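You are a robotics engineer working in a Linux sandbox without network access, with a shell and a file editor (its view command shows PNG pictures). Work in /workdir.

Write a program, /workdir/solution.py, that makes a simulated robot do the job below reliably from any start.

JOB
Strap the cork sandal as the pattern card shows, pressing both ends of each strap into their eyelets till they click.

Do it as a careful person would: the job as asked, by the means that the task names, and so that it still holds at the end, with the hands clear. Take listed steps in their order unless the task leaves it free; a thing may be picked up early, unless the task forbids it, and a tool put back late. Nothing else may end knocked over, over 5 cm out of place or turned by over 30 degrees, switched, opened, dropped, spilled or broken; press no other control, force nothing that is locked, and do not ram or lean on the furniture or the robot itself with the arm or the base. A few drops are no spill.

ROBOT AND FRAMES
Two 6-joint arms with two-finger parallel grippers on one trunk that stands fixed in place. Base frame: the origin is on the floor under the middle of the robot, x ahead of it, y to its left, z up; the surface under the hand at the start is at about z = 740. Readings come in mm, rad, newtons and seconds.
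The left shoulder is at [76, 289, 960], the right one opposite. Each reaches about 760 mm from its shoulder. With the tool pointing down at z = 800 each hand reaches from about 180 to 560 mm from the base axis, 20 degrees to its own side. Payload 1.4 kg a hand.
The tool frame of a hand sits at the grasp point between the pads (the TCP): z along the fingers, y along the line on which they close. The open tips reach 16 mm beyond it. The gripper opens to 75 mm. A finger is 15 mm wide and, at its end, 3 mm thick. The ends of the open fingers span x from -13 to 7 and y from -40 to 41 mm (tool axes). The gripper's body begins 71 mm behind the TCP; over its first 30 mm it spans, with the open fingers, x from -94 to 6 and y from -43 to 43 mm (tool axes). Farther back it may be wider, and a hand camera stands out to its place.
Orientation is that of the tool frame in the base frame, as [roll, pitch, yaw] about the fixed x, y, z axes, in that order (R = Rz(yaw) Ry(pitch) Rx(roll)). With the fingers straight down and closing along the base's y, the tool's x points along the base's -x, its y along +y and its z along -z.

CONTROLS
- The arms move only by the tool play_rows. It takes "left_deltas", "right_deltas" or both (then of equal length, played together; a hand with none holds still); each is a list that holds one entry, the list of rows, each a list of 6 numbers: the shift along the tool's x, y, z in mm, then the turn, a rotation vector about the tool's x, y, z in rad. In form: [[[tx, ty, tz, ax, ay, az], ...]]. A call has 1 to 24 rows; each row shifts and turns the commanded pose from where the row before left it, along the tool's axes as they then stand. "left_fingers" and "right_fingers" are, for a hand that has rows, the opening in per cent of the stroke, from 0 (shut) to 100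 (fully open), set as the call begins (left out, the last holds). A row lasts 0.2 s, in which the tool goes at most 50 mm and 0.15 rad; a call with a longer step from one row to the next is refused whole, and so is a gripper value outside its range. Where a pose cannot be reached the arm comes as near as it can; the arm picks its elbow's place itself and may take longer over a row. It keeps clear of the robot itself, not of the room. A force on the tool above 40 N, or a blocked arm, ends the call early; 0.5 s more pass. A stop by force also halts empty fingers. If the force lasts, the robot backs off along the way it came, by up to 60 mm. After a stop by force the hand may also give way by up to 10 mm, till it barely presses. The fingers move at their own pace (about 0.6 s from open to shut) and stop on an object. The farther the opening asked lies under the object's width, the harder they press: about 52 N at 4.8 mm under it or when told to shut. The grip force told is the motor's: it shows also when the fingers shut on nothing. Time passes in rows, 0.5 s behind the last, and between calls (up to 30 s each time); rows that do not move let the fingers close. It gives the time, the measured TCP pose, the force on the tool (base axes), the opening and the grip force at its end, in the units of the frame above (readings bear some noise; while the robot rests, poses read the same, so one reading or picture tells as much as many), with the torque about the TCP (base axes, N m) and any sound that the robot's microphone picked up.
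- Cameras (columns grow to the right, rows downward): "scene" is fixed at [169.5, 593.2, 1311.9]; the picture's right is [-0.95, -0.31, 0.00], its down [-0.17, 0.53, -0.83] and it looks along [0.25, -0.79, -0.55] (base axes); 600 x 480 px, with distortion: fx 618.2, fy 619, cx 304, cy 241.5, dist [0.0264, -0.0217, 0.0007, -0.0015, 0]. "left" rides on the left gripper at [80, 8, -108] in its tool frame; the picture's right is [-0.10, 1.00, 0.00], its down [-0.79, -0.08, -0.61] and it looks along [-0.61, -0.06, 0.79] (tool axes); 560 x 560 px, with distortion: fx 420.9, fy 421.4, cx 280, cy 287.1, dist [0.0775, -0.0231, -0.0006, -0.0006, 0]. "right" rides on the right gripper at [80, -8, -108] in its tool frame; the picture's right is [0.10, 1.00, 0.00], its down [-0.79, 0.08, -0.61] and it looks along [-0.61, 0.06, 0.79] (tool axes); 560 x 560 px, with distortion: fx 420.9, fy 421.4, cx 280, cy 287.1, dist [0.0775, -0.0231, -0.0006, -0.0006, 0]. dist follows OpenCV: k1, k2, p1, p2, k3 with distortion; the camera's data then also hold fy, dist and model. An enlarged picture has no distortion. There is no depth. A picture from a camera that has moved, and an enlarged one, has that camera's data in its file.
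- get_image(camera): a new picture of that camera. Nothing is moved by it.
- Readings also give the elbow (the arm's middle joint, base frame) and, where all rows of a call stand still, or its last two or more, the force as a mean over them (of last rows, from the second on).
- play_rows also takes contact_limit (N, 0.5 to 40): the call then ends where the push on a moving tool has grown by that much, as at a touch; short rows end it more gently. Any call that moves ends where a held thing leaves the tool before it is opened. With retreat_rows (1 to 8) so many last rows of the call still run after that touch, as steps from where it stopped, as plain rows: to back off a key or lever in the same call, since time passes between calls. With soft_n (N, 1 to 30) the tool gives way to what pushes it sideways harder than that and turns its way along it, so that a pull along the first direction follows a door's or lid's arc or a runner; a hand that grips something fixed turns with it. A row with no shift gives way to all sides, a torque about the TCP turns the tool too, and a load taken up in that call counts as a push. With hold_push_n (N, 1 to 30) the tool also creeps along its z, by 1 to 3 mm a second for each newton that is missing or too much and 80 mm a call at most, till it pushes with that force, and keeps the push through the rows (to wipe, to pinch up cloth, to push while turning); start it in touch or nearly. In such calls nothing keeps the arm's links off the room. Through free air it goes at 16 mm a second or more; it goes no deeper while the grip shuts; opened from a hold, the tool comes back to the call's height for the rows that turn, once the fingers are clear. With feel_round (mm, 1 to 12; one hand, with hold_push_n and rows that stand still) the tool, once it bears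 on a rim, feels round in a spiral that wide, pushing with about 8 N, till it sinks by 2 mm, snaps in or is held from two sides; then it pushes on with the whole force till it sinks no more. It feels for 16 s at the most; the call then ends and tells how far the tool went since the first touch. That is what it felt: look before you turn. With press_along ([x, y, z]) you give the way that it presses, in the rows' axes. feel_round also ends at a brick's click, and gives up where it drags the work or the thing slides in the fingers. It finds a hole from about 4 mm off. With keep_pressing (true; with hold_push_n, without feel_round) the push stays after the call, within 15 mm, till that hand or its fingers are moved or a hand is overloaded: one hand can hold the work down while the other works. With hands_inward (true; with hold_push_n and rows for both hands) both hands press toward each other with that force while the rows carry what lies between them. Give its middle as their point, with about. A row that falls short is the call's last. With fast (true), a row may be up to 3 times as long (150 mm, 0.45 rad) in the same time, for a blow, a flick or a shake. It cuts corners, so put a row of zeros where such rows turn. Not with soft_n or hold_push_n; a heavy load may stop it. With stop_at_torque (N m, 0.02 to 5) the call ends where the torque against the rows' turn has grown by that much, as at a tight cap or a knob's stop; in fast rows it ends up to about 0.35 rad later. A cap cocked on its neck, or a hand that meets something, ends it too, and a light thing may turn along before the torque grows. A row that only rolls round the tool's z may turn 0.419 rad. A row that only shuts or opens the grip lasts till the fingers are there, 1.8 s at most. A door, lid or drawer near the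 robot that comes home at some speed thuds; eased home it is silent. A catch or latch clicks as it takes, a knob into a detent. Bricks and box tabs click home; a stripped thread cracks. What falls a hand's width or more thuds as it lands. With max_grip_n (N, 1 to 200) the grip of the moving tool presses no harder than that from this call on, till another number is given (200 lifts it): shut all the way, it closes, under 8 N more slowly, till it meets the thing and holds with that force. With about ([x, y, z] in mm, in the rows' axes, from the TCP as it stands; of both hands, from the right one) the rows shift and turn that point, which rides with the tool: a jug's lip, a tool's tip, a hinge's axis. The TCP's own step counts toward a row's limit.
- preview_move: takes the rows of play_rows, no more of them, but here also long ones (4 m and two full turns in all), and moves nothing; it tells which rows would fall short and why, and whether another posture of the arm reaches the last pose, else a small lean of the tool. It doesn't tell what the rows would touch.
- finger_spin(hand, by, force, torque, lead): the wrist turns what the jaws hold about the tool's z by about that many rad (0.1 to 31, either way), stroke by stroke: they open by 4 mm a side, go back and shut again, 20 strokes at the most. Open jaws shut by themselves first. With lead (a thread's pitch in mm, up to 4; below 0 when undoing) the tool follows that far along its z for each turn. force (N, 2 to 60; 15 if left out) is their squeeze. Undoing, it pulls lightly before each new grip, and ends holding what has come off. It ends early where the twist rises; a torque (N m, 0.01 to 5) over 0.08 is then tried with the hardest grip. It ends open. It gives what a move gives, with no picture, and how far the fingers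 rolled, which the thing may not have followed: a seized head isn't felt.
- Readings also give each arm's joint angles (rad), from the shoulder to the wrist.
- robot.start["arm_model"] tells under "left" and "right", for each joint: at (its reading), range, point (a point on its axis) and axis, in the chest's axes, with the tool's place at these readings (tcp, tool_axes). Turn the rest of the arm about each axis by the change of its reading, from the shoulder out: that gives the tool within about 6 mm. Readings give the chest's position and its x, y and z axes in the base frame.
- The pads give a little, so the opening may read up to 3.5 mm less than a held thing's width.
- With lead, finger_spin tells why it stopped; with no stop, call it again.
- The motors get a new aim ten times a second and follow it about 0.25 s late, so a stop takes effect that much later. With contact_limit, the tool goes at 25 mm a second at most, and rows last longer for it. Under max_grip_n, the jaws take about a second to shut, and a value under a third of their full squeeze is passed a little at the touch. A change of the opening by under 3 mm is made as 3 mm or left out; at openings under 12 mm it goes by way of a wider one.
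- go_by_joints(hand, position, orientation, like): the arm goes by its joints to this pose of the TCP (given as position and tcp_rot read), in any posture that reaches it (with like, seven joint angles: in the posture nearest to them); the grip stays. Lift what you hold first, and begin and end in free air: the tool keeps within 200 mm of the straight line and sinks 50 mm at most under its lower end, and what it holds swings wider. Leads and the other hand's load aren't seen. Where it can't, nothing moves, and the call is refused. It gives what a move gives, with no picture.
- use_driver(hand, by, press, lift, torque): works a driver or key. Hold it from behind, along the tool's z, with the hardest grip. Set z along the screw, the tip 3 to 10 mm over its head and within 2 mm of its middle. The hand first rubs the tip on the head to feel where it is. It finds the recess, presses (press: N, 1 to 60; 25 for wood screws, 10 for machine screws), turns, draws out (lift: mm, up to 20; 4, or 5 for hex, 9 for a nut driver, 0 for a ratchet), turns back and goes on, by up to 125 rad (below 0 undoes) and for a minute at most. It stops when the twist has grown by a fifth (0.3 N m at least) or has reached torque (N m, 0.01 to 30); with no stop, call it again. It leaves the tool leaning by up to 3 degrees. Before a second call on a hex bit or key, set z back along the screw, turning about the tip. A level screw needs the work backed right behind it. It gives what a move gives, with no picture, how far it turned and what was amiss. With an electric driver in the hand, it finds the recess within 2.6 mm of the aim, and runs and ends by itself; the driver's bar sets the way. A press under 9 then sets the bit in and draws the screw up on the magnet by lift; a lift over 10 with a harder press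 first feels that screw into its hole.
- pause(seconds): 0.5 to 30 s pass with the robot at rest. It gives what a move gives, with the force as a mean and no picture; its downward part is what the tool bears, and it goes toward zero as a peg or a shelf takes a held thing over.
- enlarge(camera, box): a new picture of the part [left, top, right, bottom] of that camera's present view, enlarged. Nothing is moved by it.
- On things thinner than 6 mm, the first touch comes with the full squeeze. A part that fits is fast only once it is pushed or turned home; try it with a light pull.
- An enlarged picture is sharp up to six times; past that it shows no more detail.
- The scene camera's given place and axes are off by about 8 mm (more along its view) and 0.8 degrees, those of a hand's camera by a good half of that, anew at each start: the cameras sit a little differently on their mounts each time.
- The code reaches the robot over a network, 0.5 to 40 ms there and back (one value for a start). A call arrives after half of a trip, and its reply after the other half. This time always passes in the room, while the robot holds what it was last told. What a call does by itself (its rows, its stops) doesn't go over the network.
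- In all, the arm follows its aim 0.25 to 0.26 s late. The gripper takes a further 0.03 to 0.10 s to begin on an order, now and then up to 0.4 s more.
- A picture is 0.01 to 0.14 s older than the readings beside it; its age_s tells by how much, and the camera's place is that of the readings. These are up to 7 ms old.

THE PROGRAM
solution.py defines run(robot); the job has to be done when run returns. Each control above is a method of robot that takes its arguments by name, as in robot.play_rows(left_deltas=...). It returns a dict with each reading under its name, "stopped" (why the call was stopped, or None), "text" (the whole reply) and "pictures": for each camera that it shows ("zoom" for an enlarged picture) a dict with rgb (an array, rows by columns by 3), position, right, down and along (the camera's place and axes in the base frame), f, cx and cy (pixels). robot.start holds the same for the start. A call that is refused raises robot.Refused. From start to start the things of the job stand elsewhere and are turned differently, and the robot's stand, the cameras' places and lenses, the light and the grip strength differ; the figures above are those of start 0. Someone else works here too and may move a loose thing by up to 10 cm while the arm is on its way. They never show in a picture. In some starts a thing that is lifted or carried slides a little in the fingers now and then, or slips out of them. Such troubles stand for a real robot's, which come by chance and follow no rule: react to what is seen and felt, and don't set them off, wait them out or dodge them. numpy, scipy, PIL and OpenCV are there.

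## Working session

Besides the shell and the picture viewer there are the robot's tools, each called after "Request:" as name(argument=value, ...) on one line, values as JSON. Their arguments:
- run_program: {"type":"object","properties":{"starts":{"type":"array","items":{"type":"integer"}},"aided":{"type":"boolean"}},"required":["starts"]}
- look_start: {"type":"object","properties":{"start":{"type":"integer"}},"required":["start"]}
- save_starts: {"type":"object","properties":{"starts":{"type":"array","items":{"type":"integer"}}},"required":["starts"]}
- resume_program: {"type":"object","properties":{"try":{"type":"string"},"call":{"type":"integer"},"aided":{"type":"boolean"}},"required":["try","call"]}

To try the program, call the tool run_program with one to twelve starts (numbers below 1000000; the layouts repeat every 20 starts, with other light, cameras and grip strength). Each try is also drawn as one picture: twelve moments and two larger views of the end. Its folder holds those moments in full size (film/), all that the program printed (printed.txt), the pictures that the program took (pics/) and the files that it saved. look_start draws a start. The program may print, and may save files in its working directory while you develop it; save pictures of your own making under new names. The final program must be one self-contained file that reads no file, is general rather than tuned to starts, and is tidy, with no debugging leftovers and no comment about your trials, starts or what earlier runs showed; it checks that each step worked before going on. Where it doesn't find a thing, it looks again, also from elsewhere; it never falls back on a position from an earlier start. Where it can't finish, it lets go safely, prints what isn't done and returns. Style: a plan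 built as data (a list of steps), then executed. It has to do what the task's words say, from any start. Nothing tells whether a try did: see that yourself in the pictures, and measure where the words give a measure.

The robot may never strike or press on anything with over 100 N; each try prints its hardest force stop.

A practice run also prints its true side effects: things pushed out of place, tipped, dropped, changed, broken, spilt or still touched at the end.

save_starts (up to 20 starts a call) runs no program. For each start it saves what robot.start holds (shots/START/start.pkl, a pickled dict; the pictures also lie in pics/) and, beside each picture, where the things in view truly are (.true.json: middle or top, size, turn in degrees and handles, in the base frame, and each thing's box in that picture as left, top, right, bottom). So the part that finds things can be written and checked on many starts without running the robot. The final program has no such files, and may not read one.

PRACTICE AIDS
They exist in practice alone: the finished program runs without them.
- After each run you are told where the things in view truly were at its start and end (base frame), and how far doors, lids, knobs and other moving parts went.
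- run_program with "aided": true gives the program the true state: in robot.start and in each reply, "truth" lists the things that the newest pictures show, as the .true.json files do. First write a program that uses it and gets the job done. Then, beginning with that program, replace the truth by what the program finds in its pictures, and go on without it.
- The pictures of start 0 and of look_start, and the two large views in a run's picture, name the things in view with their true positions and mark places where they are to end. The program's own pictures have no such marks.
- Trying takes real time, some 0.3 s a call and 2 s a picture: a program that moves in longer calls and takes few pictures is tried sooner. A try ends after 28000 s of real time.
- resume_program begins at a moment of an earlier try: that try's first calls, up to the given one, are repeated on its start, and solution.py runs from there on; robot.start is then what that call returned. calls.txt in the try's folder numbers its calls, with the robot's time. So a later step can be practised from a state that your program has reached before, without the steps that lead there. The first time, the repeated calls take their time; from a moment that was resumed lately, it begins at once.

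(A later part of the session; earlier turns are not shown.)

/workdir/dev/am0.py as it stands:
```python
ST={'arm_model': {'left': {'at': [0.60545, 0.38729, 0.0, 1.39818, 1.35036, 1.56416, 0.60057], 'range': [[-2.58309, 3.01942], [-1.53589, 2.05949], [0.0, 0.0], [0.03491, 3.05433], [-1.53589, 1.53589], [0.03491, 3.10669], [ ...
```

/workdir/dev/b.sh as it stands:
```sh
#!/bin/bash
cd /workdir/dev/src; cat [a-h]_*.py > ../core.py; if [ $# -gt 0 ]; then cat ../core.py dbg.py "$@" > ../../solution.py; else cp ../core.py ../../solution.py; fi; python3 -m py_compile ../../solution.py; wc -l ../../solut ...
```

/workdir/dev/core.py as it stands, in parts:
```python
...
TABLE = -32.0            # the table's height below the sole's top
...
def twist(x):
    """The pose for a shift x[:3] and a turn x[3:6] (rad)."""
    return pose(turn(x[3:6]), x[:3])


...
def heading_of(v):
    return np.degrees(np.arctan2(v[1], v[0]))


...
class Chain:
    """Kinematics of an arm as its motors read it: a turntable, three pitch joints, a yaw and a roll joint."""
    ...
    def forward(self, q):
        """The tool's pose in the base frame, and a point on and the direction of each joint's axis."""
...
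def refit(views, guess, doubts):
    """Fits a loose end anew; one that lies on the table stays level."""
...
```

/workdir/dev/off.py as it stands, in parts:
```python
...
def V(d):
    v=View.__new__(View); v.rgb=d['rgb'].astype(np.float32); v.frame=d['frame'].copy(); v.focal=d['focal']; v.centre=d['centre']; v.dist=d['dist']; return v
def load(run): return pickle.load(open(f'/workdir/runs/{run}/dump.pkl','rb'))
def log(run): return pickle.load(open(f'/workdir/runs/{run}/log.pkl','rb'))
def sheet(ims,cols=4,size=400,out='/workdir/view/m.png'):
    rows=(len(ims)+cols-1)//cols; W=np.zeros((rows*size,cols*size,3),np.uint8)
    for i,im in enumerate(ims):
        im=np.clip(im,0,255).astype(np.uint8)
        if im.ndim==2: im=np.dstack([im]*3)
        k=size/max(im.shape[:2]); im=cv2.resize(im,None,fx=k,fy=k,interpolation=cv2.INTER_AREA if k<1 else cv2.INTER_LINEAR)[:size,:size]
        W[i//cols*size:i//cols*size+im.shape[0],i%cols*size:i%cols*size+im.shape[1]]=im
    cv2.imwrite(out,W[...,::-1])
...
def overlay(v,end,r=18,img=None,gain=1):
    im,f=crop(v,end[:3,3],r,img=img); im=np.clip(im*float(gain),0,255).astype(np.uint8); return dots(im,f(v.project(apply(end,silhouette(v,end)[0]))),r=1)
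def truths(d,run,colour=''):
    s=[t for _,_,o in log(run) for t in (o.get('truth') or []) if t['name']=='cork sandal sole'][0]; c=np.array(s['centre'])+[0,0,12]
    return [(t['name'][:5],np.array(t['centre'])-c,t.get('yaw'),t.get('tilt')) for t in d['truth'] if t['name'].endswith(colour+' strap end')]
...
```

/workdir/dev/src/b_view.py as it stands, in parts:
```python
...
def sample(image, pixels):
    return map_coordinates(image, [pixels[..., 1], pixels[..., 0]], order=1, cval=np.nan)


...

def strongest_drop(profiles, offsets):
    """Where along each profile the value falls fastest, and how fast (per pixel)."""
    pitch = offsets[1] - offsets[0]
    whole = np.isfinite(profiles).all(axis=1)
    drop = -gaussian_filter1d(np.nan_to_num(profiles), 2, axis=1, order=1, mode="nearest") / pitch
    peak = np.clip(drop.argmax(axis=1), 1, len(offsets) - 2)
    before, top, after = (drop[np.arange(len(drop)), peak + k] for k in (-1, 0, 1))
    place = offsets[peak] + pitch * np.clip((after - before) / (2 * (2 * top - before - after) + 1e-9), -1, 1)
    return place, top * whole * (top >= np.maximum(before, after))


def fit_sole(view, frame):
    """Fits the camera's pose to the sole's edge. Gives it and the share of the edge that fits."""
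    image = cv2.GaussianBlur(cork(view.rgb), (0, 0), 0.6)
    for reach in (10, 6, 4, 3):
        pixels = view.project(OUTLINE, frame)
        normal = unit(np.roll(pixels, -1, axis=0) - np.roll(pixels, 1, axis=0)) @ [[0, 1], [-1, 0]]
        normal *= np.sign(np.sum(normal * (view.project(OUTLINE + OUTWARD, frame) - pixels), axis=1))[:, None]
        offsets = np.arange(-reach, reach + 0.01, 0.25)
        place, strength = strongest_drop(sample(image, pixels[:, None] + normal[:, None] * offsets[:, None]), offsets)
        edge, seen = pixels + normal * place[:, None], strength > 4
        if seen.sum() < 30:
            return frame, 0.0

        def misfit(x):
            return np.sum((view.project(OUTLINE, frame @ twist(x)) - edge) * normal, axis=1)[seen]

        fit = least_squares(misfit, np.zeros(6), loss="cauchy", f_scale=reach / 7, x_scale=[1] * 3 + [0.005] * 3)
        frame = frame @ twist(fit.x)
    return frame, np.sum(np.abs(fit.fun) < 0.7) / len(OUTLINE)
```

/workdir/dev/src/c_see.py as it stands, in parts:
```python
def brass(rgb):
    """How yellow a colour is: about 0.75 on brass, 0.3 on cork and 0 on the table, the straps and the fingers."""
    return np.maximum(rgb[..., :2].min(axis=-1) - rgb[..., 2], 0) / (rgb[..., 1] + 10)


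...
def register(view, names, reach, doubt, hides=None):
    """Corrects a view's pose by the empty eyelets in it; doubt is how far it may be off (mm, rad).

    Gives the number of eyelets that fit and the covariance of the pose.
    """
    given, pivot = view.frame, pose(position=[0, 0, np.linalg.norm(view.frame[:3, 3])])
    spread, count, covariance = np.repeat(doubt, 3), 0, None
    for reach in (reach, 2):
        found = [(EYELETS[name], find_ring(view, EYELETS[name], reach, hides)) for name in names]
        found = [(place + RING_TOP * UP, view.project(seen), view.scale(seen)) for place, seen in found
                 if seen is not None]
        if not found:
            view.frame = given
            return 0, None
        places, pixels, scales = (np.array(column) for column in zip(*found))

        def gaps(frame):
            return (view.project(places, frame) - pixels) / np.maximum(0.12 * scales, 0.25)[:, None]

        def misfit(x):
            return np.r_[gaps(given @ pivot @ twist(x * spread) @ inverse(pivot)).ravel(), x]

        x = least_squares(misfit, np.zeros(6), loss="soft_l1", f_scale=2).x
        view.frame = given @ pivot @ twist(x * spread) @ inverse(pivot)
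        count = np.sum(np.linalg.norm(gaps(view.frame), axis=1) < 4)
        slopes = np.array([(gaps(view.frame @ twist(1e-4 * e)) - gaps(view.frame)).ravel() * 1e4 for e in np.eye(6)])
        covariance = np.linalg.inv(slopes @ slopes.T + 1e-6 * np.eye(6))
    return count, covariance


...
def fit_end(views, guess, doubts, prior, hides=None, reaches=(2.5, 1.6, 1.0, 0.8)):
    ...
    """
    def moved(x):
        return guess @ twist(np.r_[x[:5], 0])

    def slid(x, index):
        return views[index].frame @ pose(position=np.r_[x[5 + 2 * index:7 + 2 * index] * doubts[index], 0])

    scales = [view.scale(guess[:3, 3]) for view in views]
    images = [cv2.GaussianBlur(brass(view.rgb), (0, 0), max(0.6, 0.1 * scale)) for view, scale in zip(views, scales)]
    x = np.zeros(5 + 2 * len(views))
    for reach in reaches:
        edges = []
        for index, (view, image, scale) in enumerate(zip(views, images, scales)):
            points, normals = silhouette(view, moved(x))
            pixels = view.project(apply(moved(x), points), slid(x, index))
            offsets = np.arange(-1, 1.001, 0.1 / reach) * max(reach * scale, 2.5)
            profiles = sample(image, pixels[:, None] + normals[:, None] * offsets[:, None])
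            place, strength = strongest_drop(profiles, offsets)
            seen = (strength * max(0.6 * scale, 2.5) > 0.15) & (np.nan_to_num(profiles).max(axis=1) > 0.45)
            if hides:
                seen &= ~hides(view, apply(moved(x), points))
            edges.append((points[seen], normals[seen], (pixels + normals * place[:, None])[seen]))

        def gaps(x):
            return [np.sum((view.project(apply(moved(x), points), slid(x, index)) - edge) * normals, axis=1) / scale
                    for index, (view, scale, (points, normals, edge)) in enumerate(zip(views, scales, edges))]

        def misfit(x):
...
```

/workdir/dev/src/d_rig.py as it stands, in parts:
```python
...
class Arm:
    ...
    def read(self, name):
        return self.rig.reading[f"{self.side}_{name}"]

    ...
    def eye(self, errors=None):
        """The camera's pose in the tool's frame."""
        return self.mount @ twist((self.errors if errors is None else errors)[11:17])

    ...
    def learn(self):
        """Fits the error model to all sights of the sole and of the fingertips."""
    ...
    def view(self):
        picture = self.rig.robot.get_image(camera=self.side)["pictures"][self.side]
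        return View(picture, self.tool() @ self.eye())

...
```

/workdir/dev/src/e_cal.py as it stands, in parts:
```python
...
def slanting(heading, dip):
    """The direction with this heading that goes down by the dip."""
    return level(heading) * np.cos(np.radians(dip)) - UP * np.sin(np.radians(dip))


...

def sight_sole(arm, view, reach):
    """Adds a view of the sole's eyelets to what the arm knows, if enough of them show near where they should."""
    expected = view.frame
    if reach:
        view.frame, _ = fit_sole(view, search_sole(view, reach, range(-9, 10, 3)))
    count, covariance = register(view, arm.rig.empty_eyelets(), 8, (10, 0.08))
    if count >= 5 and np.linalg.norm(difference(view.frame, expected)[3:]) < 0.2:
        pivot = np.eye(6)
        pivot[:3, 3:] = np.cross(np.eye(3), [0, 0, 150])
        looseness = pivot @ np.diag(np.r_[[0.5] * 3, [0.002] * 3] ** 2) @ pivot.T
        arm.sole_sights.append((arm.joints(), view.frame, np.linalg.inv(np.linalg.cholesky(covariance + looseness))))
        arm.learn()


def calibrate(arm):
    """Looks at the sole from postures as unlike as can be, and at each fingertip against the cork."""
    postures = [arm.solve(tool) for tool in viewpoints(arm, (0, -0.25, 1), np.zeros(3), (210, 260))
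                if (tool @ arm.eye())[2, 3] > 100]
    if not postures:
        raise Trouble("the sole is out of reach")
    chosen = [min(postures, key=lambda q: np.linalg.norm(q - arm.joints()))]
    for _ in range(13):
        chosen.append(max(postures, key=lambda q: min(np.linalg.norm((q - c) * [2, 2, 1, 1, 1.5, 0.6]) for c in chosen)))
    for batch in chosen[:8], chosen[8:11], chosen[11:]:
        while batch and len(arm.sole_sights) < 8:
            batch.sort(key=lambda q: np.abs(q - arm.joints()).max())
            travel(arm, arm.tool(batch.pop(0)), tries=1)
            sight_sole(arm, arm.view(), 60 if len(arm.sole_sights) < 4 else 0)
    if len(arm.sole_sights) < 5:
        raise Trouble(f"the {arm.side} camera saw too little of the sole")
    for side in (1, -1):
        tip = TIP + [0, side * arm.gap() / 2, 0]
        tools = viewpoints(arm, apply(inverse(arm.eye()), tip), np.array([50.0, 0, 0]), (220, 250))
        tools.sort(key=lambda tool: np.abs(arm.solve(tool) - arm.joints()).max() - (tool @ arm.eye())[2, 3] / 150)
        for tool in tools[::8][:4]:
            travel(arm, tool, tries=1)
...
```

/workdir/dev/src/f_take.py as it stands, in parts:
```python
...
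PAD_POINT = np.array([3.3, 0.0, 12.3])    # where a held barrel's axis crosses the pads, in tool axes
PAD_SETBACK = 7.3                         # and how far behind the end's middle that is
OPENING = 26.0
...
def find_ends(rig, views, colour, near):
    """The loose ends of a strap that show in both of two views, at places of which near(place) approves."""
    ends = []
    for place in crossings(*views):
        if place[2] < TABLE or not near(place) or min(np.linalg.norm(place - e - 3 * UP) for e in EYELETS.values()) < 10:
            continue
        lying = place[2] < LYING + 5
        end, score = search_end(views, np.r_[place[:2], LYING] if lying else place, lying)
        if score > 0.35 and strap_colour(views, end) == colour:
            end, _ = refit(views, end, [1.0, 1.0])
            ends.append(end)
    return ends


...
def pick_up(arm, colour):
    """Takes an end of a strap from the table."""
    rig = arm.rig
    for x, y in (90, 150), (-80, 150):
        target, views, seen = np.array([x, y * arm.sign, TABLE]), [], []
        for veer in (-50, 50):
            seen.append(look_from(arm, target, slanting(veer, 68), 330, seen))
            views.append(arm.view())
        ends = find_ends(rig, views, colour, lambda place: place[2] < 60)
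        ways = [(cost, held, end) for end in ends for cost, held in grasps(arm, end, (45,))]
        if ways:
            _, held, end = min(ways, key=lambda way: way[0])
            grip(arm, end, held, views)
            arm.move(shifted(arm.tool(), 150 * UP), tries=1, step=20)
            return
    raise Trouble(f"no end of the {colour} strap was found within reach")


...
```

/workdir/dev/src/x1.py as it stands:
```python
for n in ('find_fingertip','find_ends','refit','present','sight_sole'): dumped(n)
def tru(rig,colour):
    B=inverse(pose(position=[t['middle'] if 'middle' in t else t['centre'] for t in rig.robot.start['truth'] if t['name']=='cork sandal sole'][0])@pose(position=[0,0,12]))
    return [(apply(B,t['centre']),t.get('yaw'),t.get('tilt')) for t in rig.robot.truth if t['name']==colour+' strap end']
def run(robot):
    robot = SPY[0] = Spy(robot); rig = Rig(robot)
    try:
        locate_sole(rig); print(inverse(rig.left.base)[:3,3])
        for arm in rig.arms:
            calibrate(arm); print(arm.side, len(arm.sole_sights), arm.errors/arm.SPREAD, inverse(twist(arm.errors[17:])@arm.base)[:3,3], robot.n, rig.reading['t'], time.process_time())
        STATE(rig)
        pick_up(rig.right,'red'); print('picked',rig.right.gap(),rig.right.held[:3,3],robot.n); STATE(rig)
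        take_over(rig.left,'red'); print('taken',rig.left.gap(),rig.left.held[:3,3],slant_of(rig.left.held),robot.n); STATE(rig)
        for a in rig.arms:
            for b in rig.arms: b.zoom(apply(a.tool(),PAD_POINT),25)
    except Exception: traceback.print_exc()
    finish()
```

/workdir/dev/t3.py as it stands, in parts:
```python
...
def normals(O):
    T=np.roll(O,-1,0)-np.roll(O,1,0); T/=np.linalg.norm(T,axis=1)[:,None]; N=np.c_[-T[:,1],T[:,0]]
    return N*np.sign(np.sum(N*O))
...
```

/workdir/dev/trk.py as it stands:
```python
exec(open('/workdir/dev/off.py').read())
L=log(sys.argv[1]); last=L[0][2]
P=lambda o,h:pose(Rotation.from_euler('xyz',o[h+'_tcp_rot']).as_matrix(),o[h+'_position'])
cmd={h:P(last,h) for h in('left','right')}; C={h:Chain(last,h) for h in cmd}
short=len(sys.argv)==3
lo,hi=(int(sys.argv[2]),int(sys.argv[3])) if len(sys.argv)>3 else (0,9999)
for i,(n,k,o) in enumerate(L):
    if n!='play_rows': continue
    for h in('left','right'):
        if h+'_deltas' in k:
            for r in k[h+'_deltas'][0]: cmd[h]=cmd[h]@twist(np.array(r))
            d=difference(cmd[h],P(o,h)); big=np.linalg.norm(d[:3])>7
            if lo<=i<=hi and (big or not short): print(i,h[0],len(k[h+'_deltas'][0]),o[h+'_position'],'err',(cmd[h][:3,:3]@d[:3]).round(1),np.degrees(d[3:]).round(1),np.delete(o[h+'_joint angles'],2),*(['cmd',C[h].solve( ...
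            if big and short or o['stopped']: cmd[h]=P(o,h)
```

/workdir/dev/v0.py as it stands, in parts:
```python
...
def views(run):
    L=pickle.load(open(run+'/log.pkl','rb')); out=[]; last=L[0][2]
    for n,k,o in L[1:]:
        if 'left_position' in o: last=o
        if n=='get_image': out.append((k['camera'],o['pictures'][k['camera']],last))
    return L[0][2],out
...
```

View /workdir/view/m.png

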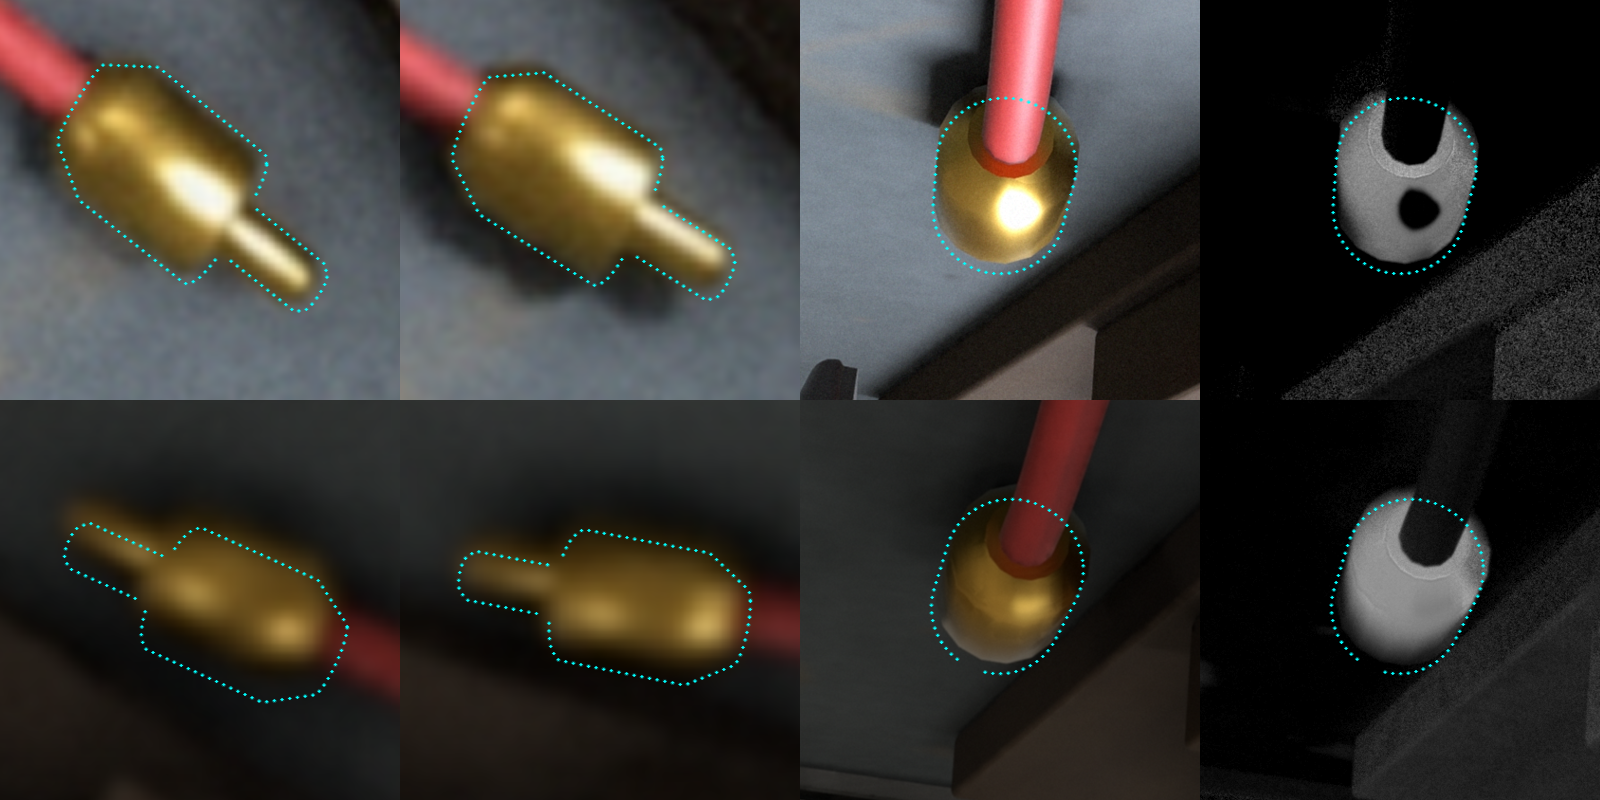

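```bash
cd /workdir; python3 - <<'E'
p='dev/src/b_view.py'; s=open(p).read()
a=s.index('def strongest_drop'); b=s.index('def fit_sole')
s=s[:a]+'''def slopes(image, pixels, normals, offsets):
    """How fast an image's value grows (per pixel) along lines through the pixels."""
    profiles = sample(image, pixels[:, None] + normals[:, None] * offsets[:, None])
    return gaussian_filter1d(profiles, 2, axis=1, order=1, mode="nearest") / (offsets[1] - offsets[0])


def strongest(responses, offsets):
    """Where along each line the response peaks, and how high; 0 where it has no peak or leaves the picture."""
    whole, responses = np.isfinite(responses).all(axis=1), np.nan_to_num(responses)
    peak = np.clip(responses.argmax(axis=1), 1, len(offsets) - 2)
    before, top, after = (responses[np.arange(len(peak)), peak + k] for k in (-1, 0, 1))
    between = np.clip((after - before) / (2 * (2 * top - before - after) + 1e-9), -1, 1)
    return offsets[peak] + between * (offsets[1] - offsets[0]), top * whole * (top >= np.maximum(before, after))


'''+s[b:]
s=s.replace("place, strength = strongest_drop(sample(image, pixels[:, None] + normal[:, None] * offsets[:, None]), offsets)","place, strength = strongest(-slopes(image, pixels, normal, offsets), offsets)")
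open(p,'w').write(s)
p='dev/src/c_see.py'; s=open(p).read()
s=s.replace('''    images = [cv2.GaussianBlur(brass(view.rgb), (0, 0), max(0.6, 0.1 * scale)) for view, scale in zip(views, scales)]
''','''    images = [[cv2.GaussianBlur(image, (0, 0), max(0.6, 0.1 * scale))
               for image in (brass(view.rgb), np.log(view.rgb.mean(axis=-1) + 20))] for view, scale in zip(views, scales)]
''')
s=s.replace('''            profiles = sample(image, pixels[:, None] + normals[:, None] * offsets[:, None])
            place, strength = strongest_drop(profiles, offsets)
            seen = (strength * max(0.6 * scale, 2.5) > 0.15) & (np.nan_to_num(profiles).max(axis=1) > 0.45)
''','''            yellow, bright = (slopes(channel, pixels, normals, offsets) for channel in image)
            place, strength = strongest(np.maximum(-yellow, 0) + 0.35 * np.abs(bright), offsets)
            seen = strength * max(0.6 * scale, 2.5) > 0.1
''')
s=s.replace("        slopes = np.array([(gaps(view.frame @ twist(1e-4 * e)) - gaps(view.frame)).ravel() * 1e4 for e in np.eye(6)])\n        covariance = np.linalg.inv(slopes @ slopes.T + 1e-6 * np.eye(6))",
"        rates = np.array([(gaps(view.frame @ twist(1e-4 * e)) - gaps(view.frame)).ravel() * 1e4 for e in np.eye(6)])\n        covariance = np.linalg.inv(rates @ rates.T + 1e-6 * np.eye(6))")
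open(p,'w').write(s)
E
dev/b.sh; cat > dev/t25.py <<'E'
exec(open('dev/off.py').read())
ims=[]
for run in sys.argv[1:]:
    D=load(run)
    for d in D:
        if d['name']=='refit' and len(d['args'][0])==3:
            vs=[V(x) for x in d['args'][0]]; e,l=refit(vs,d['args'][1],d['args'][2]); print(d['args'][1][:3,3],e[:3,3],heading_of(e[:3,2]),np.array(l),truths(d,run,'red'))
            ims+=[overlay(v,e) for v in vs]+[overlay(vs[2],e,img=brass(vs[2].rgb)*255)]
sheet(ims)
E
python3 dev/t25.py 019_start0 019_start9
```

```text
1072 ../../solution.py
[ 33.45 -79.21 -26.56] [ 33.71 -78.54 -28.03] 17.41135516744689 [44.1 65.1 35. ] [('red s', array([-120., -123.,  -26.]), -73.0, 90), ('red s', array([ 31., -78., -26.]), -73.0, 90)]
[ 66.11 -75.89 -24.79] [ 66.23 -72.85 -26.96] 8.732675143384139 [57.4 51.8 31.5] [('red s', array([-89., -94., -26.]), -82.0, 90), ('red s', array([ 68., -72., -26.]), -82.0, 90)]
```

View /workdir/view/m.png

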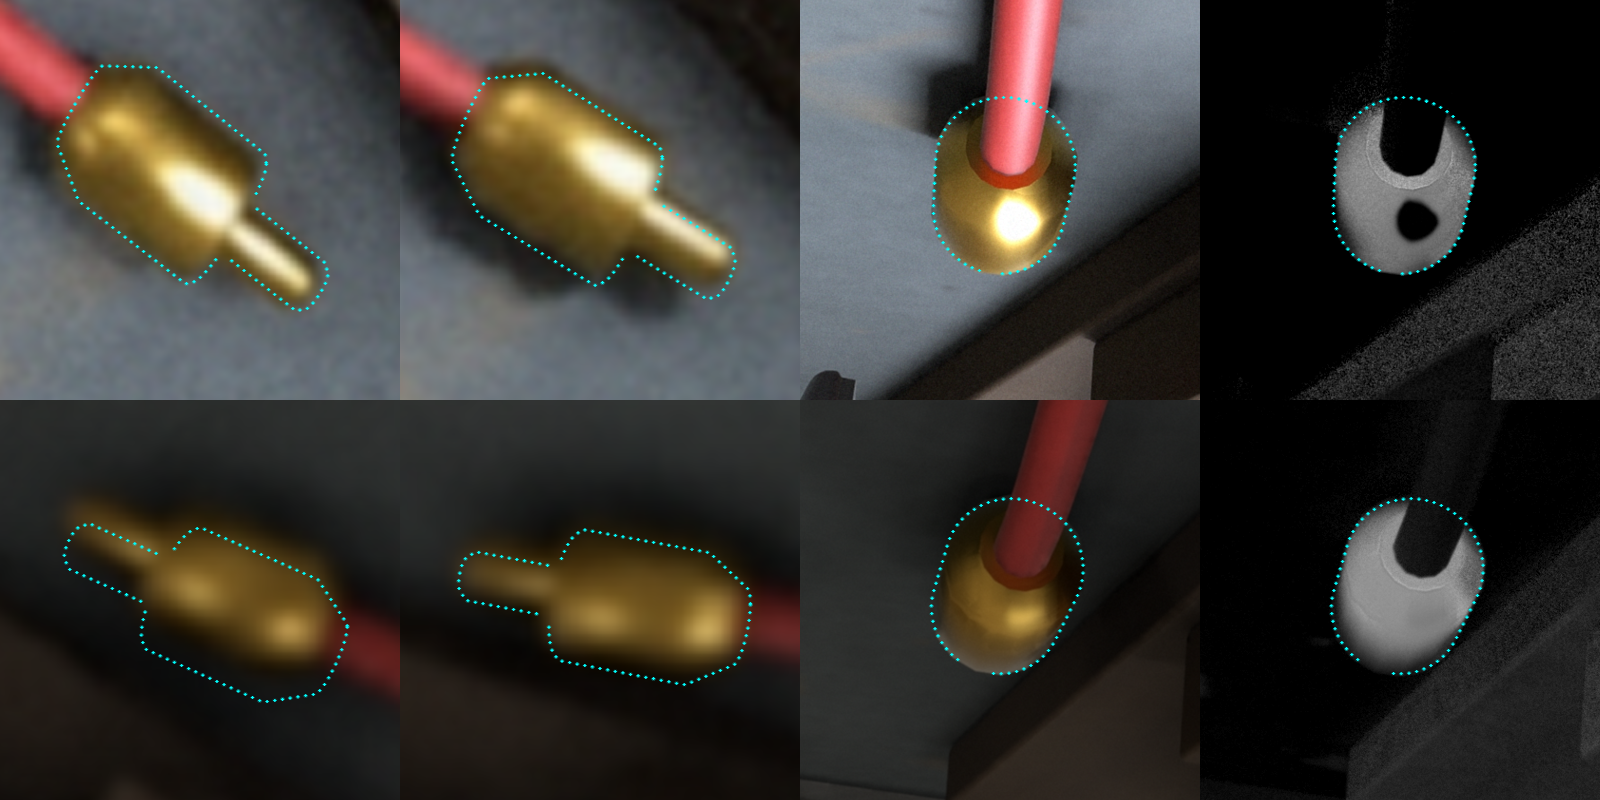

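```bash
cd /workdir; python3 - <<'E'
p='dev/src/e_cal.py'; s=open(p).read()
s=s.replace('''        arm.learn()


def calibrate''','''        arm.learn()
    else:
        view.frame = expected
    return view


def calibrate''')
s=s.replace("def sight_sole(arm, view, reach):","def sight_sole(arm, reach=0):")
s=s.replace('''    """Adds a view of the sole's eyelets to what the arm knows, if enough of them show near where they should."""
    expected''','''    """Takes a picture. If enough eyelets show in it near where they should, the arm learns from it."""
    view = arm.view()
    expected''')
s=s.replace("sight_sole(arm, arm.view(), 60 if","sight_sole(arm, 60 if")
open(p,'w').write(s)
p='dev/src/f_take.py'; s=open(p).read()
s=s.replace("if place[2] < TABLE or not near","if place[2] < TABLE - 10 or not near")
s=s.replace('''slanting(veer, 68), 330, seen))
            views.append(arm.view())''','''slanting(veer, 68), 330, seen))
            views.append(sight_sole(arm))''')
s=s.replace("PAD_SETBACK = 7.3 ","PAD_SETBACK = 7.0 ")
open(p,'w').write(s)
E
sed -i 's/arm.errors\/arm.SPREAD/(arm.errors-arm.USUAL)\/arm.SPREAD/' dev/src/x1.py; dev/b.sh x1.py
```

```text
1129 ../../solution.py
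```

Request:
run_program(starts=[0,9,2], aided=true)

```text
start 0: the program ran to its end; ended at 123 s after 77 calls; force stops 0; side effects: sa red strap a is still touched; sa red strap b is still touched; picture: runs/022_start0/film.png
truly, at the start (base frame, mm): red strap middle [291.0, -170.0, 744.0]; red strap end middle [215.0, -192.0, 746.0], turned -73.0 degrees; red strap end middle [366.0, -147.0, 746.0], turned -73.0 degrees; white strap middle [290.0, 94.0, 744.0]; white strap end middle [203.0, 106.0, 746.0], turned -98.0 degrees; white strap end middle [378.0, 82.0, 746.0], turned -98.0 degrees; green strap middle [424.0, -238.0, 744.0]; green strap end middle [326.0, -235.0, 746.0], turned -92.0 degrees; green strap end middle [522.0, -240.0, 746.0], turned -92.0 degrees; black strap middle [317.0, 39.0, 743.0]; black strap end middle [211.0, 6.0, 746.0], turned -73.0 degrees; black strap end middle [422.0, 72.0, 746.0], turned -73.0 degrees; heel plate middle [324.0, 214.0, 759.0], turned 180.0 degrees; heel tip middle [246.0, 214.0, 762.0], turned 180.0 degrees; block heel middle [399.0, 214.0, 764.0], turned 180.0 degrees; cork sandal sole middle [335.0, -69.0, 760.0], turned 0.0 degrees
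truly, at the end (base frame, mm): red strap middle [291.0, -48.0, 901.0]; red strap end middle [274.0, 6.0, 856.0], turned -161.0 degrees; red strap end middle [305.0, -91.0, 880.0], turned -160.0 degrees; white strap middle [290.0, 94.0, 744.0]; white strap end middle [203.0, 106.0, 746.0], turned -98.0 degrees; white strap end middle [378.0, 82.0, 746.0], turned -98.0 degrees; green strap middle [424.0, -238.0, 744.0]; green strap end middle [326.0, -235.0, 746.0], turned -92.0 degrees; green strap end middle [522.0, -240.0, 746.0], turned -92.0 degrees; black strap middle [317.0, 39.0, 743.0]; black strap end middle [211.0, 6.0, 746.0], turned -73.0 degrees; black strap end middle [422.0, 72.0, 746.0], turned -73.0 degrees; cork sandal sole middle [335.0, -69.0, 760.0], turned 0.0 degrees; heel tip middle [246.0, 214.0, 762.0], turned 180.0 degrees; heel plate middle [324.0, 214.0, 759.0], turned 180.0 degrees; pattern card middle [566.0, -24.0, 860.0], turned -90.0 degrees
[332.6  -70.78 772.  ]
left 8 [-0.05 -0.05  0.16  0.94  0.19 -1.07  0.18  0.09  0.11  0.67  0.12 -0.77 -0.35 -0.9  -0.8  -0.08 -0.2   0.32 -0.03 -0.26  1.56 -1.03 -0.15] [324.71 -70.11 774.15] 22 42.4 12.670085127
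   [31] ['the right forearm leant on something, up to 4 N']
right 8 [-0.02  0.1  -0.17  0.53  0.24  1.36  0.3   0.03  0.05  1.15 -0.42 -0.1  -0.02 -0.22  0.46  0.05 -1.37  0.11 -0.14  0.11 -0.28 -1.45  0.11] [329.89 -67.18 771.14] 43 78.7 21.192689453
picked 10.6 [-1.69  0.   17.06] 57
taken 10.4 [ 9.57 -0.   22.29] -39.96330198263395 73

start 9: the program ran to its end; ended at 99 s after 59 calls; force stops 1, the hardest at 48 N; side effects: none; picture: runs/022_start9/film.png
truly, at the start (base frame, mm): red strap middle [425.0, -52.0, 744.0]; red strap end middle [346.0, -63.0, 746.0], turned -82.0 degrees; red strap end middle [503.0, -41.0, 746.0], turned -82.0 degrees; white strap middle [408.0, 228.0, 744.0]; white strap end middle [322.0, 208.0, 746.0], turned -77.0 degrees; white strap end middle [494.0, 248.0, 746.0], turned -77.0 degrees; green strap middle [437.0, -161.0, 744.0]; green strap end middle [340.0, -177.0, 746.0], turned -80.0 degrees; green strap end middle [533.0, -144.0, 746.0], turned -80.0 degrees; black strap middle [426.0, 159.0, 743.0]; black strap end middle [315.0, 153.0, 746.0], turned -87.0 degrees; black strap end middle [536.0, 165.0, 746.0], turned -87.0 degrees; heel tip middle [346.0, 314.0, 762.0], turned 180.0 degrees; heel plate middle [424.0, 314.0, 759.0], turned 180.0 degrees; cork sandal sole middle [435.0, 31.0, 760.0], turned 0.0 degrees; cork filler middle [357.0, 402.0, 759.0], turned -180.0 degrees
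truly, at the end (base frame, mm): red strap middle [425.0, -52.0, 744.0]; red strap end middle [346.0, -63.0, 746.0], turned -82.0 degrees; red strap end middle [503.0, -41.0, 746.0], turned -82.0 degrees; white strap middle [408.0, 228.0, 744.0]; white strap end middle [322.0, 208.0, 746.0], turned -77.0 degrees; white strap end middle [494.0, 248.0, 746.0], turned -77.0 degrees; green strap middle [437.0, -161.0, 744.0]; green strap end middle [340.0, -177.0, 746.0], turned -80.0 degrees; green strap end middle [533.0, -144.0, 746.0], turned -80.0 degrees; black strap middle [426.0, 159.0, 743.0]; black strap end middle [315.0, 153.0, 746.0], turned -87.0 degrees; black strap end middle [536.0, 165.0, 746.0], turned -87.0 degrees; cork sandal sole middle [435.0, 31.0, 760.0], turned 0.0 degrees; pattern card middle [668.0, -48.0, 860.0], turned -90.0 degrees; heel tip middle [346.0, 314.0, 762.0], turned 180.0 degrees; cork filler middle [357.0, 402.0, 759.0], turned -180.0 degrees
[453.88  29.62 772.  ]
left 8 [-0.04  0.06 -0.23 -0.59 -0.31 -2.06  0.85  0.44  0.07  0.79 -1.15  0.78 -0.23 -0.25  0.52 -0.85  0.1   0.56 -0.03  0.19  0.88 -0.91 -0.23] [439.92  30.48 770.6 ] 22 41.4 12.984229322
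right 8 [-0.55 -0.15  0.17 -0.5  -1.11 -0.13  0.21  0.05 -0.1  -0.39 -0.13 -0.15  0.13 -1.97  0.43  1.08 -0.91  0.56 -0.05  0.18 -0.41 -0.57 -0.28] [439.98  30.94 770.67] 47 78.9 21.815302355
   [59] ['stopped in row 3 (right hand): the force on the tool passed its limit at 48 N (the readings are from after the stop); the commanded pose is now the measured one']
Traceback (most recent call last):
  File "solution.py", line 1124, in run
    pick_up(rig.right,'red'); print('picked',rig.right.gap(),rig.right.held[:3,3],robot.n); STATE(rig)
    ~~~~~~~^^^^^^^^^^^^^^^^^
  File "solution.py", line 1032, in pick_up
    grip(arm, end, held, views)
    ~~~~^^^^^^^^^^^^^^^^^^^^^^^
  File "solution.py", line 1011, in grip
    arm.move(target(), step=6, within=1.5, tries=3)
    ~~~~~~~~^^^^^^^^^^^^^^^^^^^^^^^^^^^^^^^^^^^^^^^
  File "solution.py", line 671, in move
    self.rig.move({self: target}, **options)
    ~~~~~~~~~~~~~^^^^^^^^^^^^^^^^^^^^^^^^^^^
  File "solution.py", line 726, in move
    self.play(rows, openings)
    ~~~~~~~~~^^^^^^^^^^^^^^^^
  File "solution.py", line 713, in play
    raise Trouble(self.reading["stopped"])
<run_path>.Trouble: stopped in row 3 (right hand): the force on the tool passed its limit at 48 N (the readings are from after the stop); the commanded pose is now the measured one

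start 2: the program ran to its end; ended at 126 s after 83 calls; force stops 0; side effects: sa red strap b is still touched; picture: runs/022_start2/film.png
truly, at the start (base frame, mm): red strap middle [509.0, -245.0, 744.0]; red strap end middle [430.0, -241.0, 746.0], turned -93.0 degrees; red strap end middle [588.0, -249.0, 746.0], turned -93.0 degrees; white strap middle [476.0, 90.0, 744.0]; white strap end middle [388.0, 89.0, 746.0], turned -89.0 degrees; white strap end middle [564.0, 93.0, 746.0], turned -89.0 degrees; green strap middle [450.0, -327.0, 744.0]; green strap end middle [359.0, -364.0, 746.0], turned -68.0 degrees; green strap end middle [540.0, -289.0, 746.0], turned -68.0 degrees; black strap middle [479.0, 18.0, 743.0]; black strap end middle [369.0, 18.0, 746.0], turned -90.0 degrees; black strap end middle [590.0, 19.0, 746.0], turned -90.0 degrees; unsoled court shoe middle [475.0, 371.0, 830.0], turned -180.0 degrees; stretcher handle middle [300.0, -538.0, 766.0], turned 90.0 degrees; leather sole middle [475.0, 495.0, 782.0], turned -180.0 degrees; spindle rest middle [300.0, -640.0, 752.0], turned -90.0 degrees
truly, at the end (base frame, mm): red strap middle [382.0, -100.0, 900.0]; red strap end middle [366.0, -49.0, 851.0], turned -163.0 degrees; red strap end middle [395.0, -141.0, 883.0], turned -161.0 degrees; white strap middle [476.0, 90.0, 744.0]; white strap end middle [388.0, 89.0, 746.0], turned -89.0 degrees; white strap end middle [564.0, 93.0, 746.0], turned -89.0 degrees; green strap middle [450.0, -327.0, 744.0]; green strap end middle [359.0, -364.0, 746.0], turned -68.0 degrees; green strap end middle [540.0, -289.0, 746.0], turned -68.0 degrees; black strap middle [479.0, 18.0, 743.0]; black strap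 end middle [369.0, 18.0, 746.0], turned -90.0 degrees; black strap end middle [590.0, 19.0, 746.0], turned -90.0 degrees; cork sandal sole middle [485.0, -119.0, 760.0], turned 0.0 degrees; heel plate middle [474.0, 164.0, 759.0], turned 180.0 degrees; pattern card middle [714.0, -117.0, 860.0], turned -92.0 degrees; block heel middle [549.0, 164.0, 764.0], turned 180.0 degrees
[ 496.4  -112.81  772.  ]
left 8 [-0.42  0.84 -0.97  1.64 -0.28 -0.75  0.48  0.15 -0.29 -0.86 -1.19 -0.07 -0.64 -0.71  0.03 -0.55 -0.55  0.62  0.26  0.52  0.52  0.02 -0.21] [ 480.96 -119.4   767.85] 26 40.8 12.289885338
right 8 [-0.14  0.31  0.06  0.87 -0.39 -0.23 -0.35 -0.27 -0.05  0.91 -0.42  0.01 -0.93  0.21  0.71  1.44 -0.18  0.92  0.17  0.74 -0.69 -1.27  0.03] [ 473.39 -116.87  766.34] 51 78.6 21.364076795
picked 10.5 [-1.27 -0.   17.06] 64
Traceback (most recent call last):
  File "solution.py", line 1125, in run
    take_over(rig.left,'red'); print('taken',rig.left.gap(),rig.left.held[:3,3],slant_of(rig.left.held),robot.n); STATE(rig)
    ~~~~~~~~~^^^^^^^^^^^^^^^^
  File "solution.py", line 1076, in take_over
    grip(arm, end, held, views)
    ~~~~^^^^^^^^^^^^^^^^^^^^^^^
  File "solution.py", line 1016, in grip
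    raise Trouble("the fingers missed the barrel")
<run_path>.Trouble: the fingers missed the barrel
```

View /workdir/runs/022_start0/film.png

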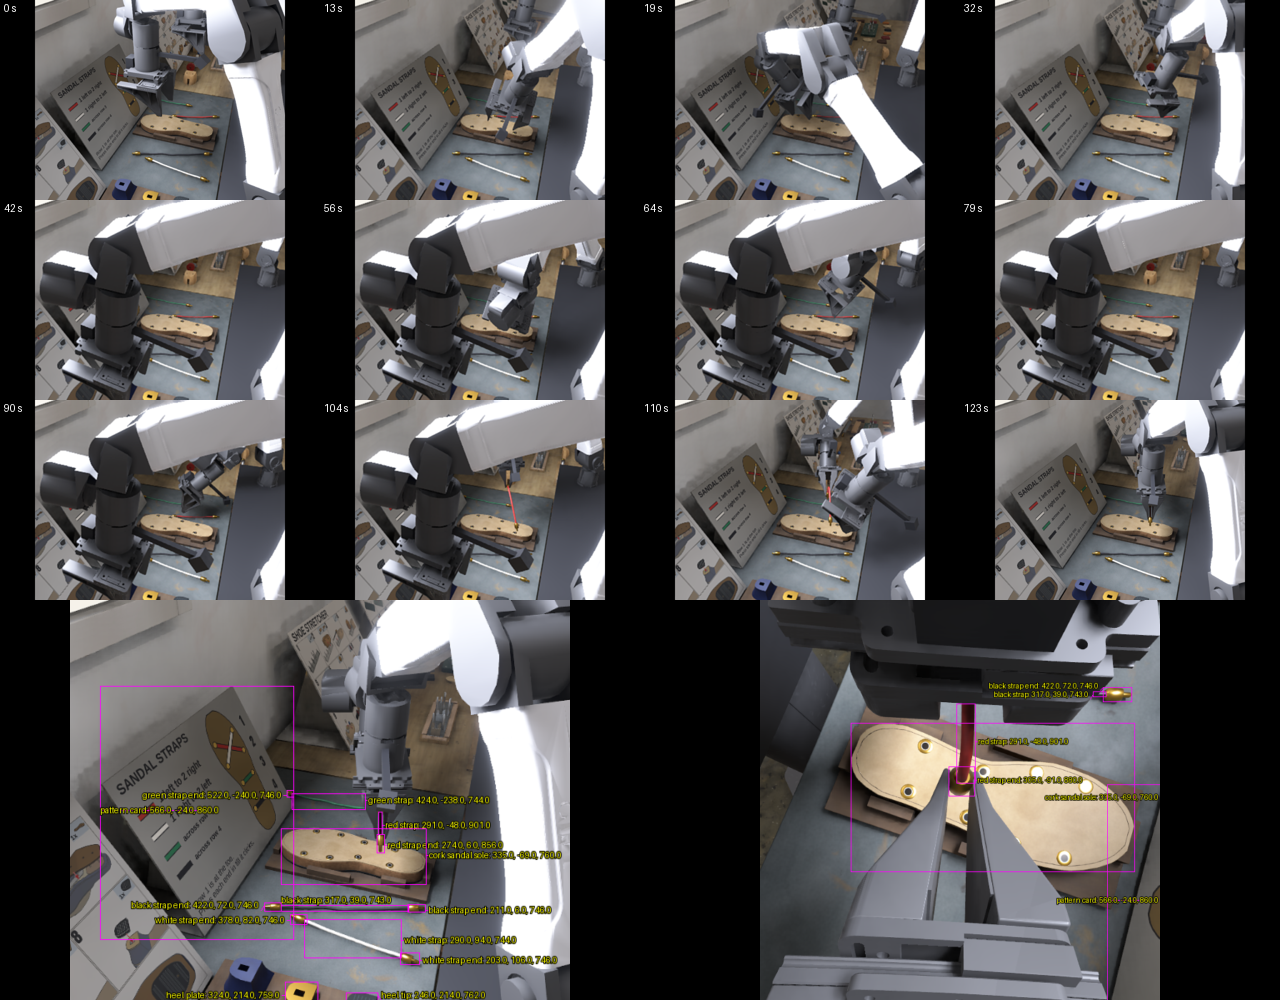

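```bash
cd /workdir; python3 dev/trk.py 022_start0 28 33; echo; python3 dev/trk.py 022_start9 52 60; echo;  python3 dev/trk.py 022_start2 64 90; cat > dev/t26.py <<'E'
exec(open('dev/off.py').read())
ims=[]
for run in sys.argv[1:]:
    D=load(run)
    for d in D:
        if d['name']=='refit' and len(d['args'][0])==3:
            vs=[V(x) for x in d['args'][0]]; e,l=d['out']; print(run,d['n'],d['args'][1][:3,3],d['args'][1][:3,2],e[:3,3],e[:3,2],np.array(l),[(t[1],t[2],t[3]) for t in truths(d,run,'red')])
            ims+=[overlay(v,e,r=22) for v in vs]
sheet(ims,6,300)
E
python3 dev/t26.py 022_start0 022_start9 022_start2
```

```text
29 r 12 [290.9, -28.2, 893.2] err [-0.3  1.7 -0.7] [-0.4 -0.2 -0.2] [ 1.15  0.78  1.31  1.39  2.09 -0.44] [-3.1, -7.2, -0.2] 75.0 
31 r 17 [369.3, -102.1, 847.6] err [0.3 0.3 0.6] [ 0.3 -0.3 -0.7] [0.32 0.96 1.18 1.39 1.08 0.31] [-5.4, 0.0, 2.4] 75.0 
33 r 12 [247.7, -50.4, 873.8] err [-1.7 -1.  -1. ] [-0.   0.4 -0.3] [1.06 0.15 2.09 0.76 2.06 1.29] [1.4, 3.9, -1.2] 75.0 

53 r 1 [479.5, -143.5, 923.8] err [-0.9  0.2 -0.3] [ 0.  -0.1  0.1] [ 0.59  0.5   1.55  0.83  1.95 -1.34] [-1.3, -1.1, -2.4] 26.1 
54 r 16 [462.9, -46.8, 787.2] err [-1.2 -1.2  1.3] [ 0.   0.2 -0.2] [ 0.66  0.64  1.97 -0.17  1.95  0.36] [0.8, -0.2, 2.4] 26.1 
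56 r 1 [476.3, -43.0, 766.0] err [-3.1 -2.   0.7] [ 0.4  0.5 -0.5] [ 0.65  0.73  1.91 -0.2   1.95  0.36] [-4.4, -1.9, 4.1] 26.1 
57 r 1 [477.9, -42.9, 765.1] err [-3.3 -2.6 -0.7] [ 0.8  0.7 -0.6] [ 0.65  0.73  1.9  -0.2   1.95  0.36] [-7.5, -5.1, 4.4] 26.1 
59 r 3 [480.9, -44.0, 763.3] err [-13.7  -5.    8.2] [ 1.1  2.1 -1.6] [ 0.64  0.75  1.87 -0.16  1.94  0.35] [-2.1, 0.8, 6.9] 26.1 stopped in row 3 (right hand): the force on the tool passed its limit at 48 N (the readings are from after the stop); the commanded pose is now the measured one

64 r 8 [577.3, -249.1, 910.2] err [-1.2  0.2 -2.6] [0.1 0.3 0. ] [0.13 0.46 1.72 0.14 1.72 0.15] [-3.6, -0.4, -2.5] 10.5 
65 r 13 [397.9, -144.0, 923.4] err [-1.1  0.6 -1.3] [ 0.3  0.2 -0.2] [0.47 0.39 1.57 1.22 1.92 1.8 ] [-1.4, -1.6, -1.0] 10.7 
66 r 10 [394.1, -148.9, 891.1] err [-1.2 -1.2 -0.4] [-0.1 -0.5  0.4] [0.02 0.58 1.76 0.99 0.83 1.25] [1.3, 0.5, 0.8] 10.5 
67 l 13 [291.4, -11.8, 925.6] err [-1.6  0.1 -0.6] [0.1 0.4 0.4] [0.92 0.02 2.15 0.3  1.74 0.79] [0.2, 0.6, 1.8] 75.0 
69 l 6 [310.7, 28.6, 904.5] err [ 0.7  0.9 -1.3] [-0.3  0.5 -0.2] [ 0.72 -0.08  2.46 -0.14  1.37  0.17] [3.9, -4.5, 0.0] 75.0 
71 l 1 [310.8, 28.6, 905.0] err [ 0.8  0.9 -0.8] [-0.3  0.4 -0.2] [ 0.72 -0.08  2.46 -0.14  1.37  0.17] [3.5, -3.5, -1.2] 26.2 
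72 l 9 [358.1, -69.8, 929.0] err [-0.1 -2.3  0.1] [ 0.3 -0.6 -0.3] [ 0.93  0.91  0.7   1.36  1.62 -0.2 ] [-6.6, 9.7, -3.3] 26.2 
73 l 1 [359.1, -66.4, 927.4] err [-0.4 -2.3  0.2] [ 0.3 -0.4 -0. ] [ 0.92  0.93  0.67  1.39  1.62 -0.21] [2.1, -1.7, 1.1] 26.2 
75 l 1 [357.1, -60.1, 902.7] err [-1.2  0.4 -0.2] [0.4 0.1 0.1] [ 0.92  0.83  0.95  1.19  1.62 -0.22] [5.0, -7.6, 0.7] 26.2 
76 l 1 [358.0, -61.4, 903.3] err [-1.1  1.9 -0. ] [0.2 0.3 0.1] [ 0.92  0.83  0.94  1.19  1.63 -0.22] [-3.6, 5.1, -1.3] 26.2 
78 l 4 [359.3, -63.1, 893.8] err [-0.7  2.3 11. ] [-0.   0.3  0.2] [ 0.92  0.83  0.98  1.14  1.63 -0.22] [0.4, -2.6, 1.5] 26.2 
79 l 2 [359.2, -63.2, 893.5] err [-0.2  2.5 21.7] [-0.3  0.4  0.3] [ 0.92  0.83  0.98  1.14  1.63 -0.22] [-4.1, 5.4, -0.7] 26.2 
80 l 2 [359.2, -63.3, 893.6] err [ 0.2  2.6 32.5] [-0.5  0.4  0.3] [ 0.92  0.83  0.98  1.14  1.63 -0.22] [-4.1, 3.8, -1.5] 26.2 
81 l 6 [360.2, -63.6, 893.3] err [ 1.2  2.3 32.2] [-0.5  0.3  0.3] [ 0.92  0.84  0.97  1.14  1.63 -0.22] [-0.5, -0.4, 0.4] 3.1 
82 l 4 [359.9, -63.5, 892.6] err [ 0.9  2.4 31.5] [-0.5  0.4  0.3] [ 0.92  0.84  0.98  1.14  1.63 -0.22] [1.9, -0.9, 1.6] 26.2 
83 l 2 [357.5, -58.7, 929.5] err [ 2.8  3.9 28.8] [-0.5  0.5  0.2] [ 0.92  0.82  0.85  1.28  1.63 -0.22] [1.5, -2.5, -1.4] 26.2 
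022_start0 50 [ 32.98 -79.2  -27.17] [ 0.95  0.3  -0.  ] [ 33.32 -77.54 -27.44] [ 0.95  0.3  -0.  ] [43.4 58.8 32.9] [(array([-120., -123.,  -26.]), -73.0, 90), (array([ 31., -78., -26.]), -73.0, 90)]
022_start0 52 [ 33.32 -77.54 -27.44] [0.95 0.3  0.  ] [ 33.31 -78.69 -27.62] [ 0.95  0.3  -0.  ] [45.5 60.2 34.3] [(array([-120., -123.,  -26.]), -73.0, 90), (array([ 31., -78., -26.]), -73.0, 90)]
022_start0 66 [-58.78  72.76  82.21] [-0.17  0.52 -0.84] [-61.35  72.73  82.68] [-0.17  0.52 -0.83] [53.9 59.5 59.5] [(array([-61.,  74.,  84.]), -161.0, 35), (array([-30., -22., 108.]), -160.0, 2)]
022_start0 69 [-61.35  72.73  82.68] [-0.17  0.52 -0.83] [-61.69  72.82  83.01] [-0.17  0.52 -0.83] [53.9 60.9 58.8] [(array([-61.,  74.,  84.]), -161.0, 35), (array([-30., -22., 108.]), -160.0, 2)]
022_start9 55 [ 67.61 -71.2  -27.18] [ 0.99  0.16 -0.  ] [ 67.32 -71.41 -27.38] [0.99 0.15 0.  ] [49.  55.3 35.7] [(array([-89., -94., -26.]), -82.0, 90), (array([ 68., -72., -26.]), -82.0, 90)]
022_start9 58 [ 67.32 -71.41 -27.38] [0.99 0.15 0.  ] [ 67.91 -73.16 -26.8 ] [0.99 0.15 0.  ] [49.7 55.3 35. ] [(array([-89., -94., -26.]), -82.0, 90), (array([ 68., -72., -26.]), -82.0, 90)]
022_start2 58 [ 104.72 -132.07  -28.26] [ 1.   -0.06 -0.  ] [ 104.94 -132.17  -26.25] [ 1.   -0.06 -0.  ] [56.  46.2 35.7] [(array([ -55., -122.,  -26.]), -93.0, 90), (array([ 103., -130.,  -26.]), -93.0, 90)]
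022_start2 61 [ 104.94 -132.17  -26.25] [ 1.   -0.06  0.  ] [ 104.27 -133.78  -27.1 ] [ 1.   -0.06 -0.  ] [57.4 46.9 36.4] [(array([ -55., -122.,  -26.]), -93.0, 90), (array([ 103., -130.,  -26.]), -93.0, 90)]
022_start2 74 [-119.4    70.19   94.5 ] [-0.19  0.55 -0.81] [-121.94   73.71   92.35] [-0.17  0.54 -0.82] [56.  46.9 22.4] [(array([-121.,   74.,   88.]), -162.0, 36), (array([-90., -22., 111.]), -161.0, 1)]
022_start2 77 [-121.94   73.71   92.35] [-0.17  0.54 -0.82] [-122.86   74.48   89.8 ] [-0.17  0.54 -0.83] [55.3 46.2 51.8] [(array([-121.,   74.,   88.]), -162.0, 36), (array([-90., -22., 111.]), -161.0, 1)]
```

```bash
cd /workdir; ls runs/022_start9/pics runs/022_start9/film | tail -30; cat > dev/t27.py <<'E'
exec(open('dev/off.py').read())
exec(open('dev/am0.py').read())
C=Chain(ST,'right')
a=np.array([ 1.15,0.78,1.31,1.39,2.09,-0.44]); b=np.array([0.32,0.96,1.18,1.39,1.08,0.31])
for s in np.linspace(0,1,5): print(C.forward(a+s*(b-a))[1][2:].round().tolist())
ims=[cv2.imread(f)[...,::-1] for f in sorted(glob.glob('runs/022_start9/pics/05*.png'))[-3:]+sorted(glob.glob('runs/022_start9/film/*'))[-3:]]
sheet(ims,3,520)
E
python3 dev/t27.py
```

```text
034_right.json
034_right.png
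036_right.json
036_right.png
039_right.json
039_right.png
041_right.json
041_right.png
044_right.json
044_right.png
046_right.json
046_right.png
048_right.json
048_right.png
051_right.json
051_right.png
053_right.json
053_right.png
056_zoom.json
056_zoom.png
058_zoom.json
058_zoom.png
062_right.json
062_right.png
066_right.json
066_right.png
070_zoom.json
070_zoom.png
073_zoom.json
073_zoom.png
[[144.0, -112.0, 1147.0], [243.0, 109.0, 1078.0], [248.0, 121.0, 995.0], [245.0, 70.0, 979.0]]
[[186.0, -127.0, 1139.0], [328.0, 69.0, 1066.0], [335.0, 78.0, 983.0], [313.0, 33.0, 965.0]]
[[224.0, -151.0, 1130.0], [403.0, 10.0, 1055.0], [411.0, 17.0, 971.0], [374.0, -16.0, 952.0]]
[[258.0, -185.0, 1121.0], [465.0, -64.0, 1042.0], [473.0, -59.0, 959.0], [427.0, -77.0, 942.0]]
[[284.0, -226.0, 1111.0], [511.0, -151.0, 1030.0], [519.0, -148.0, 946.0], [468.0, -147.0, 932.0]]
```

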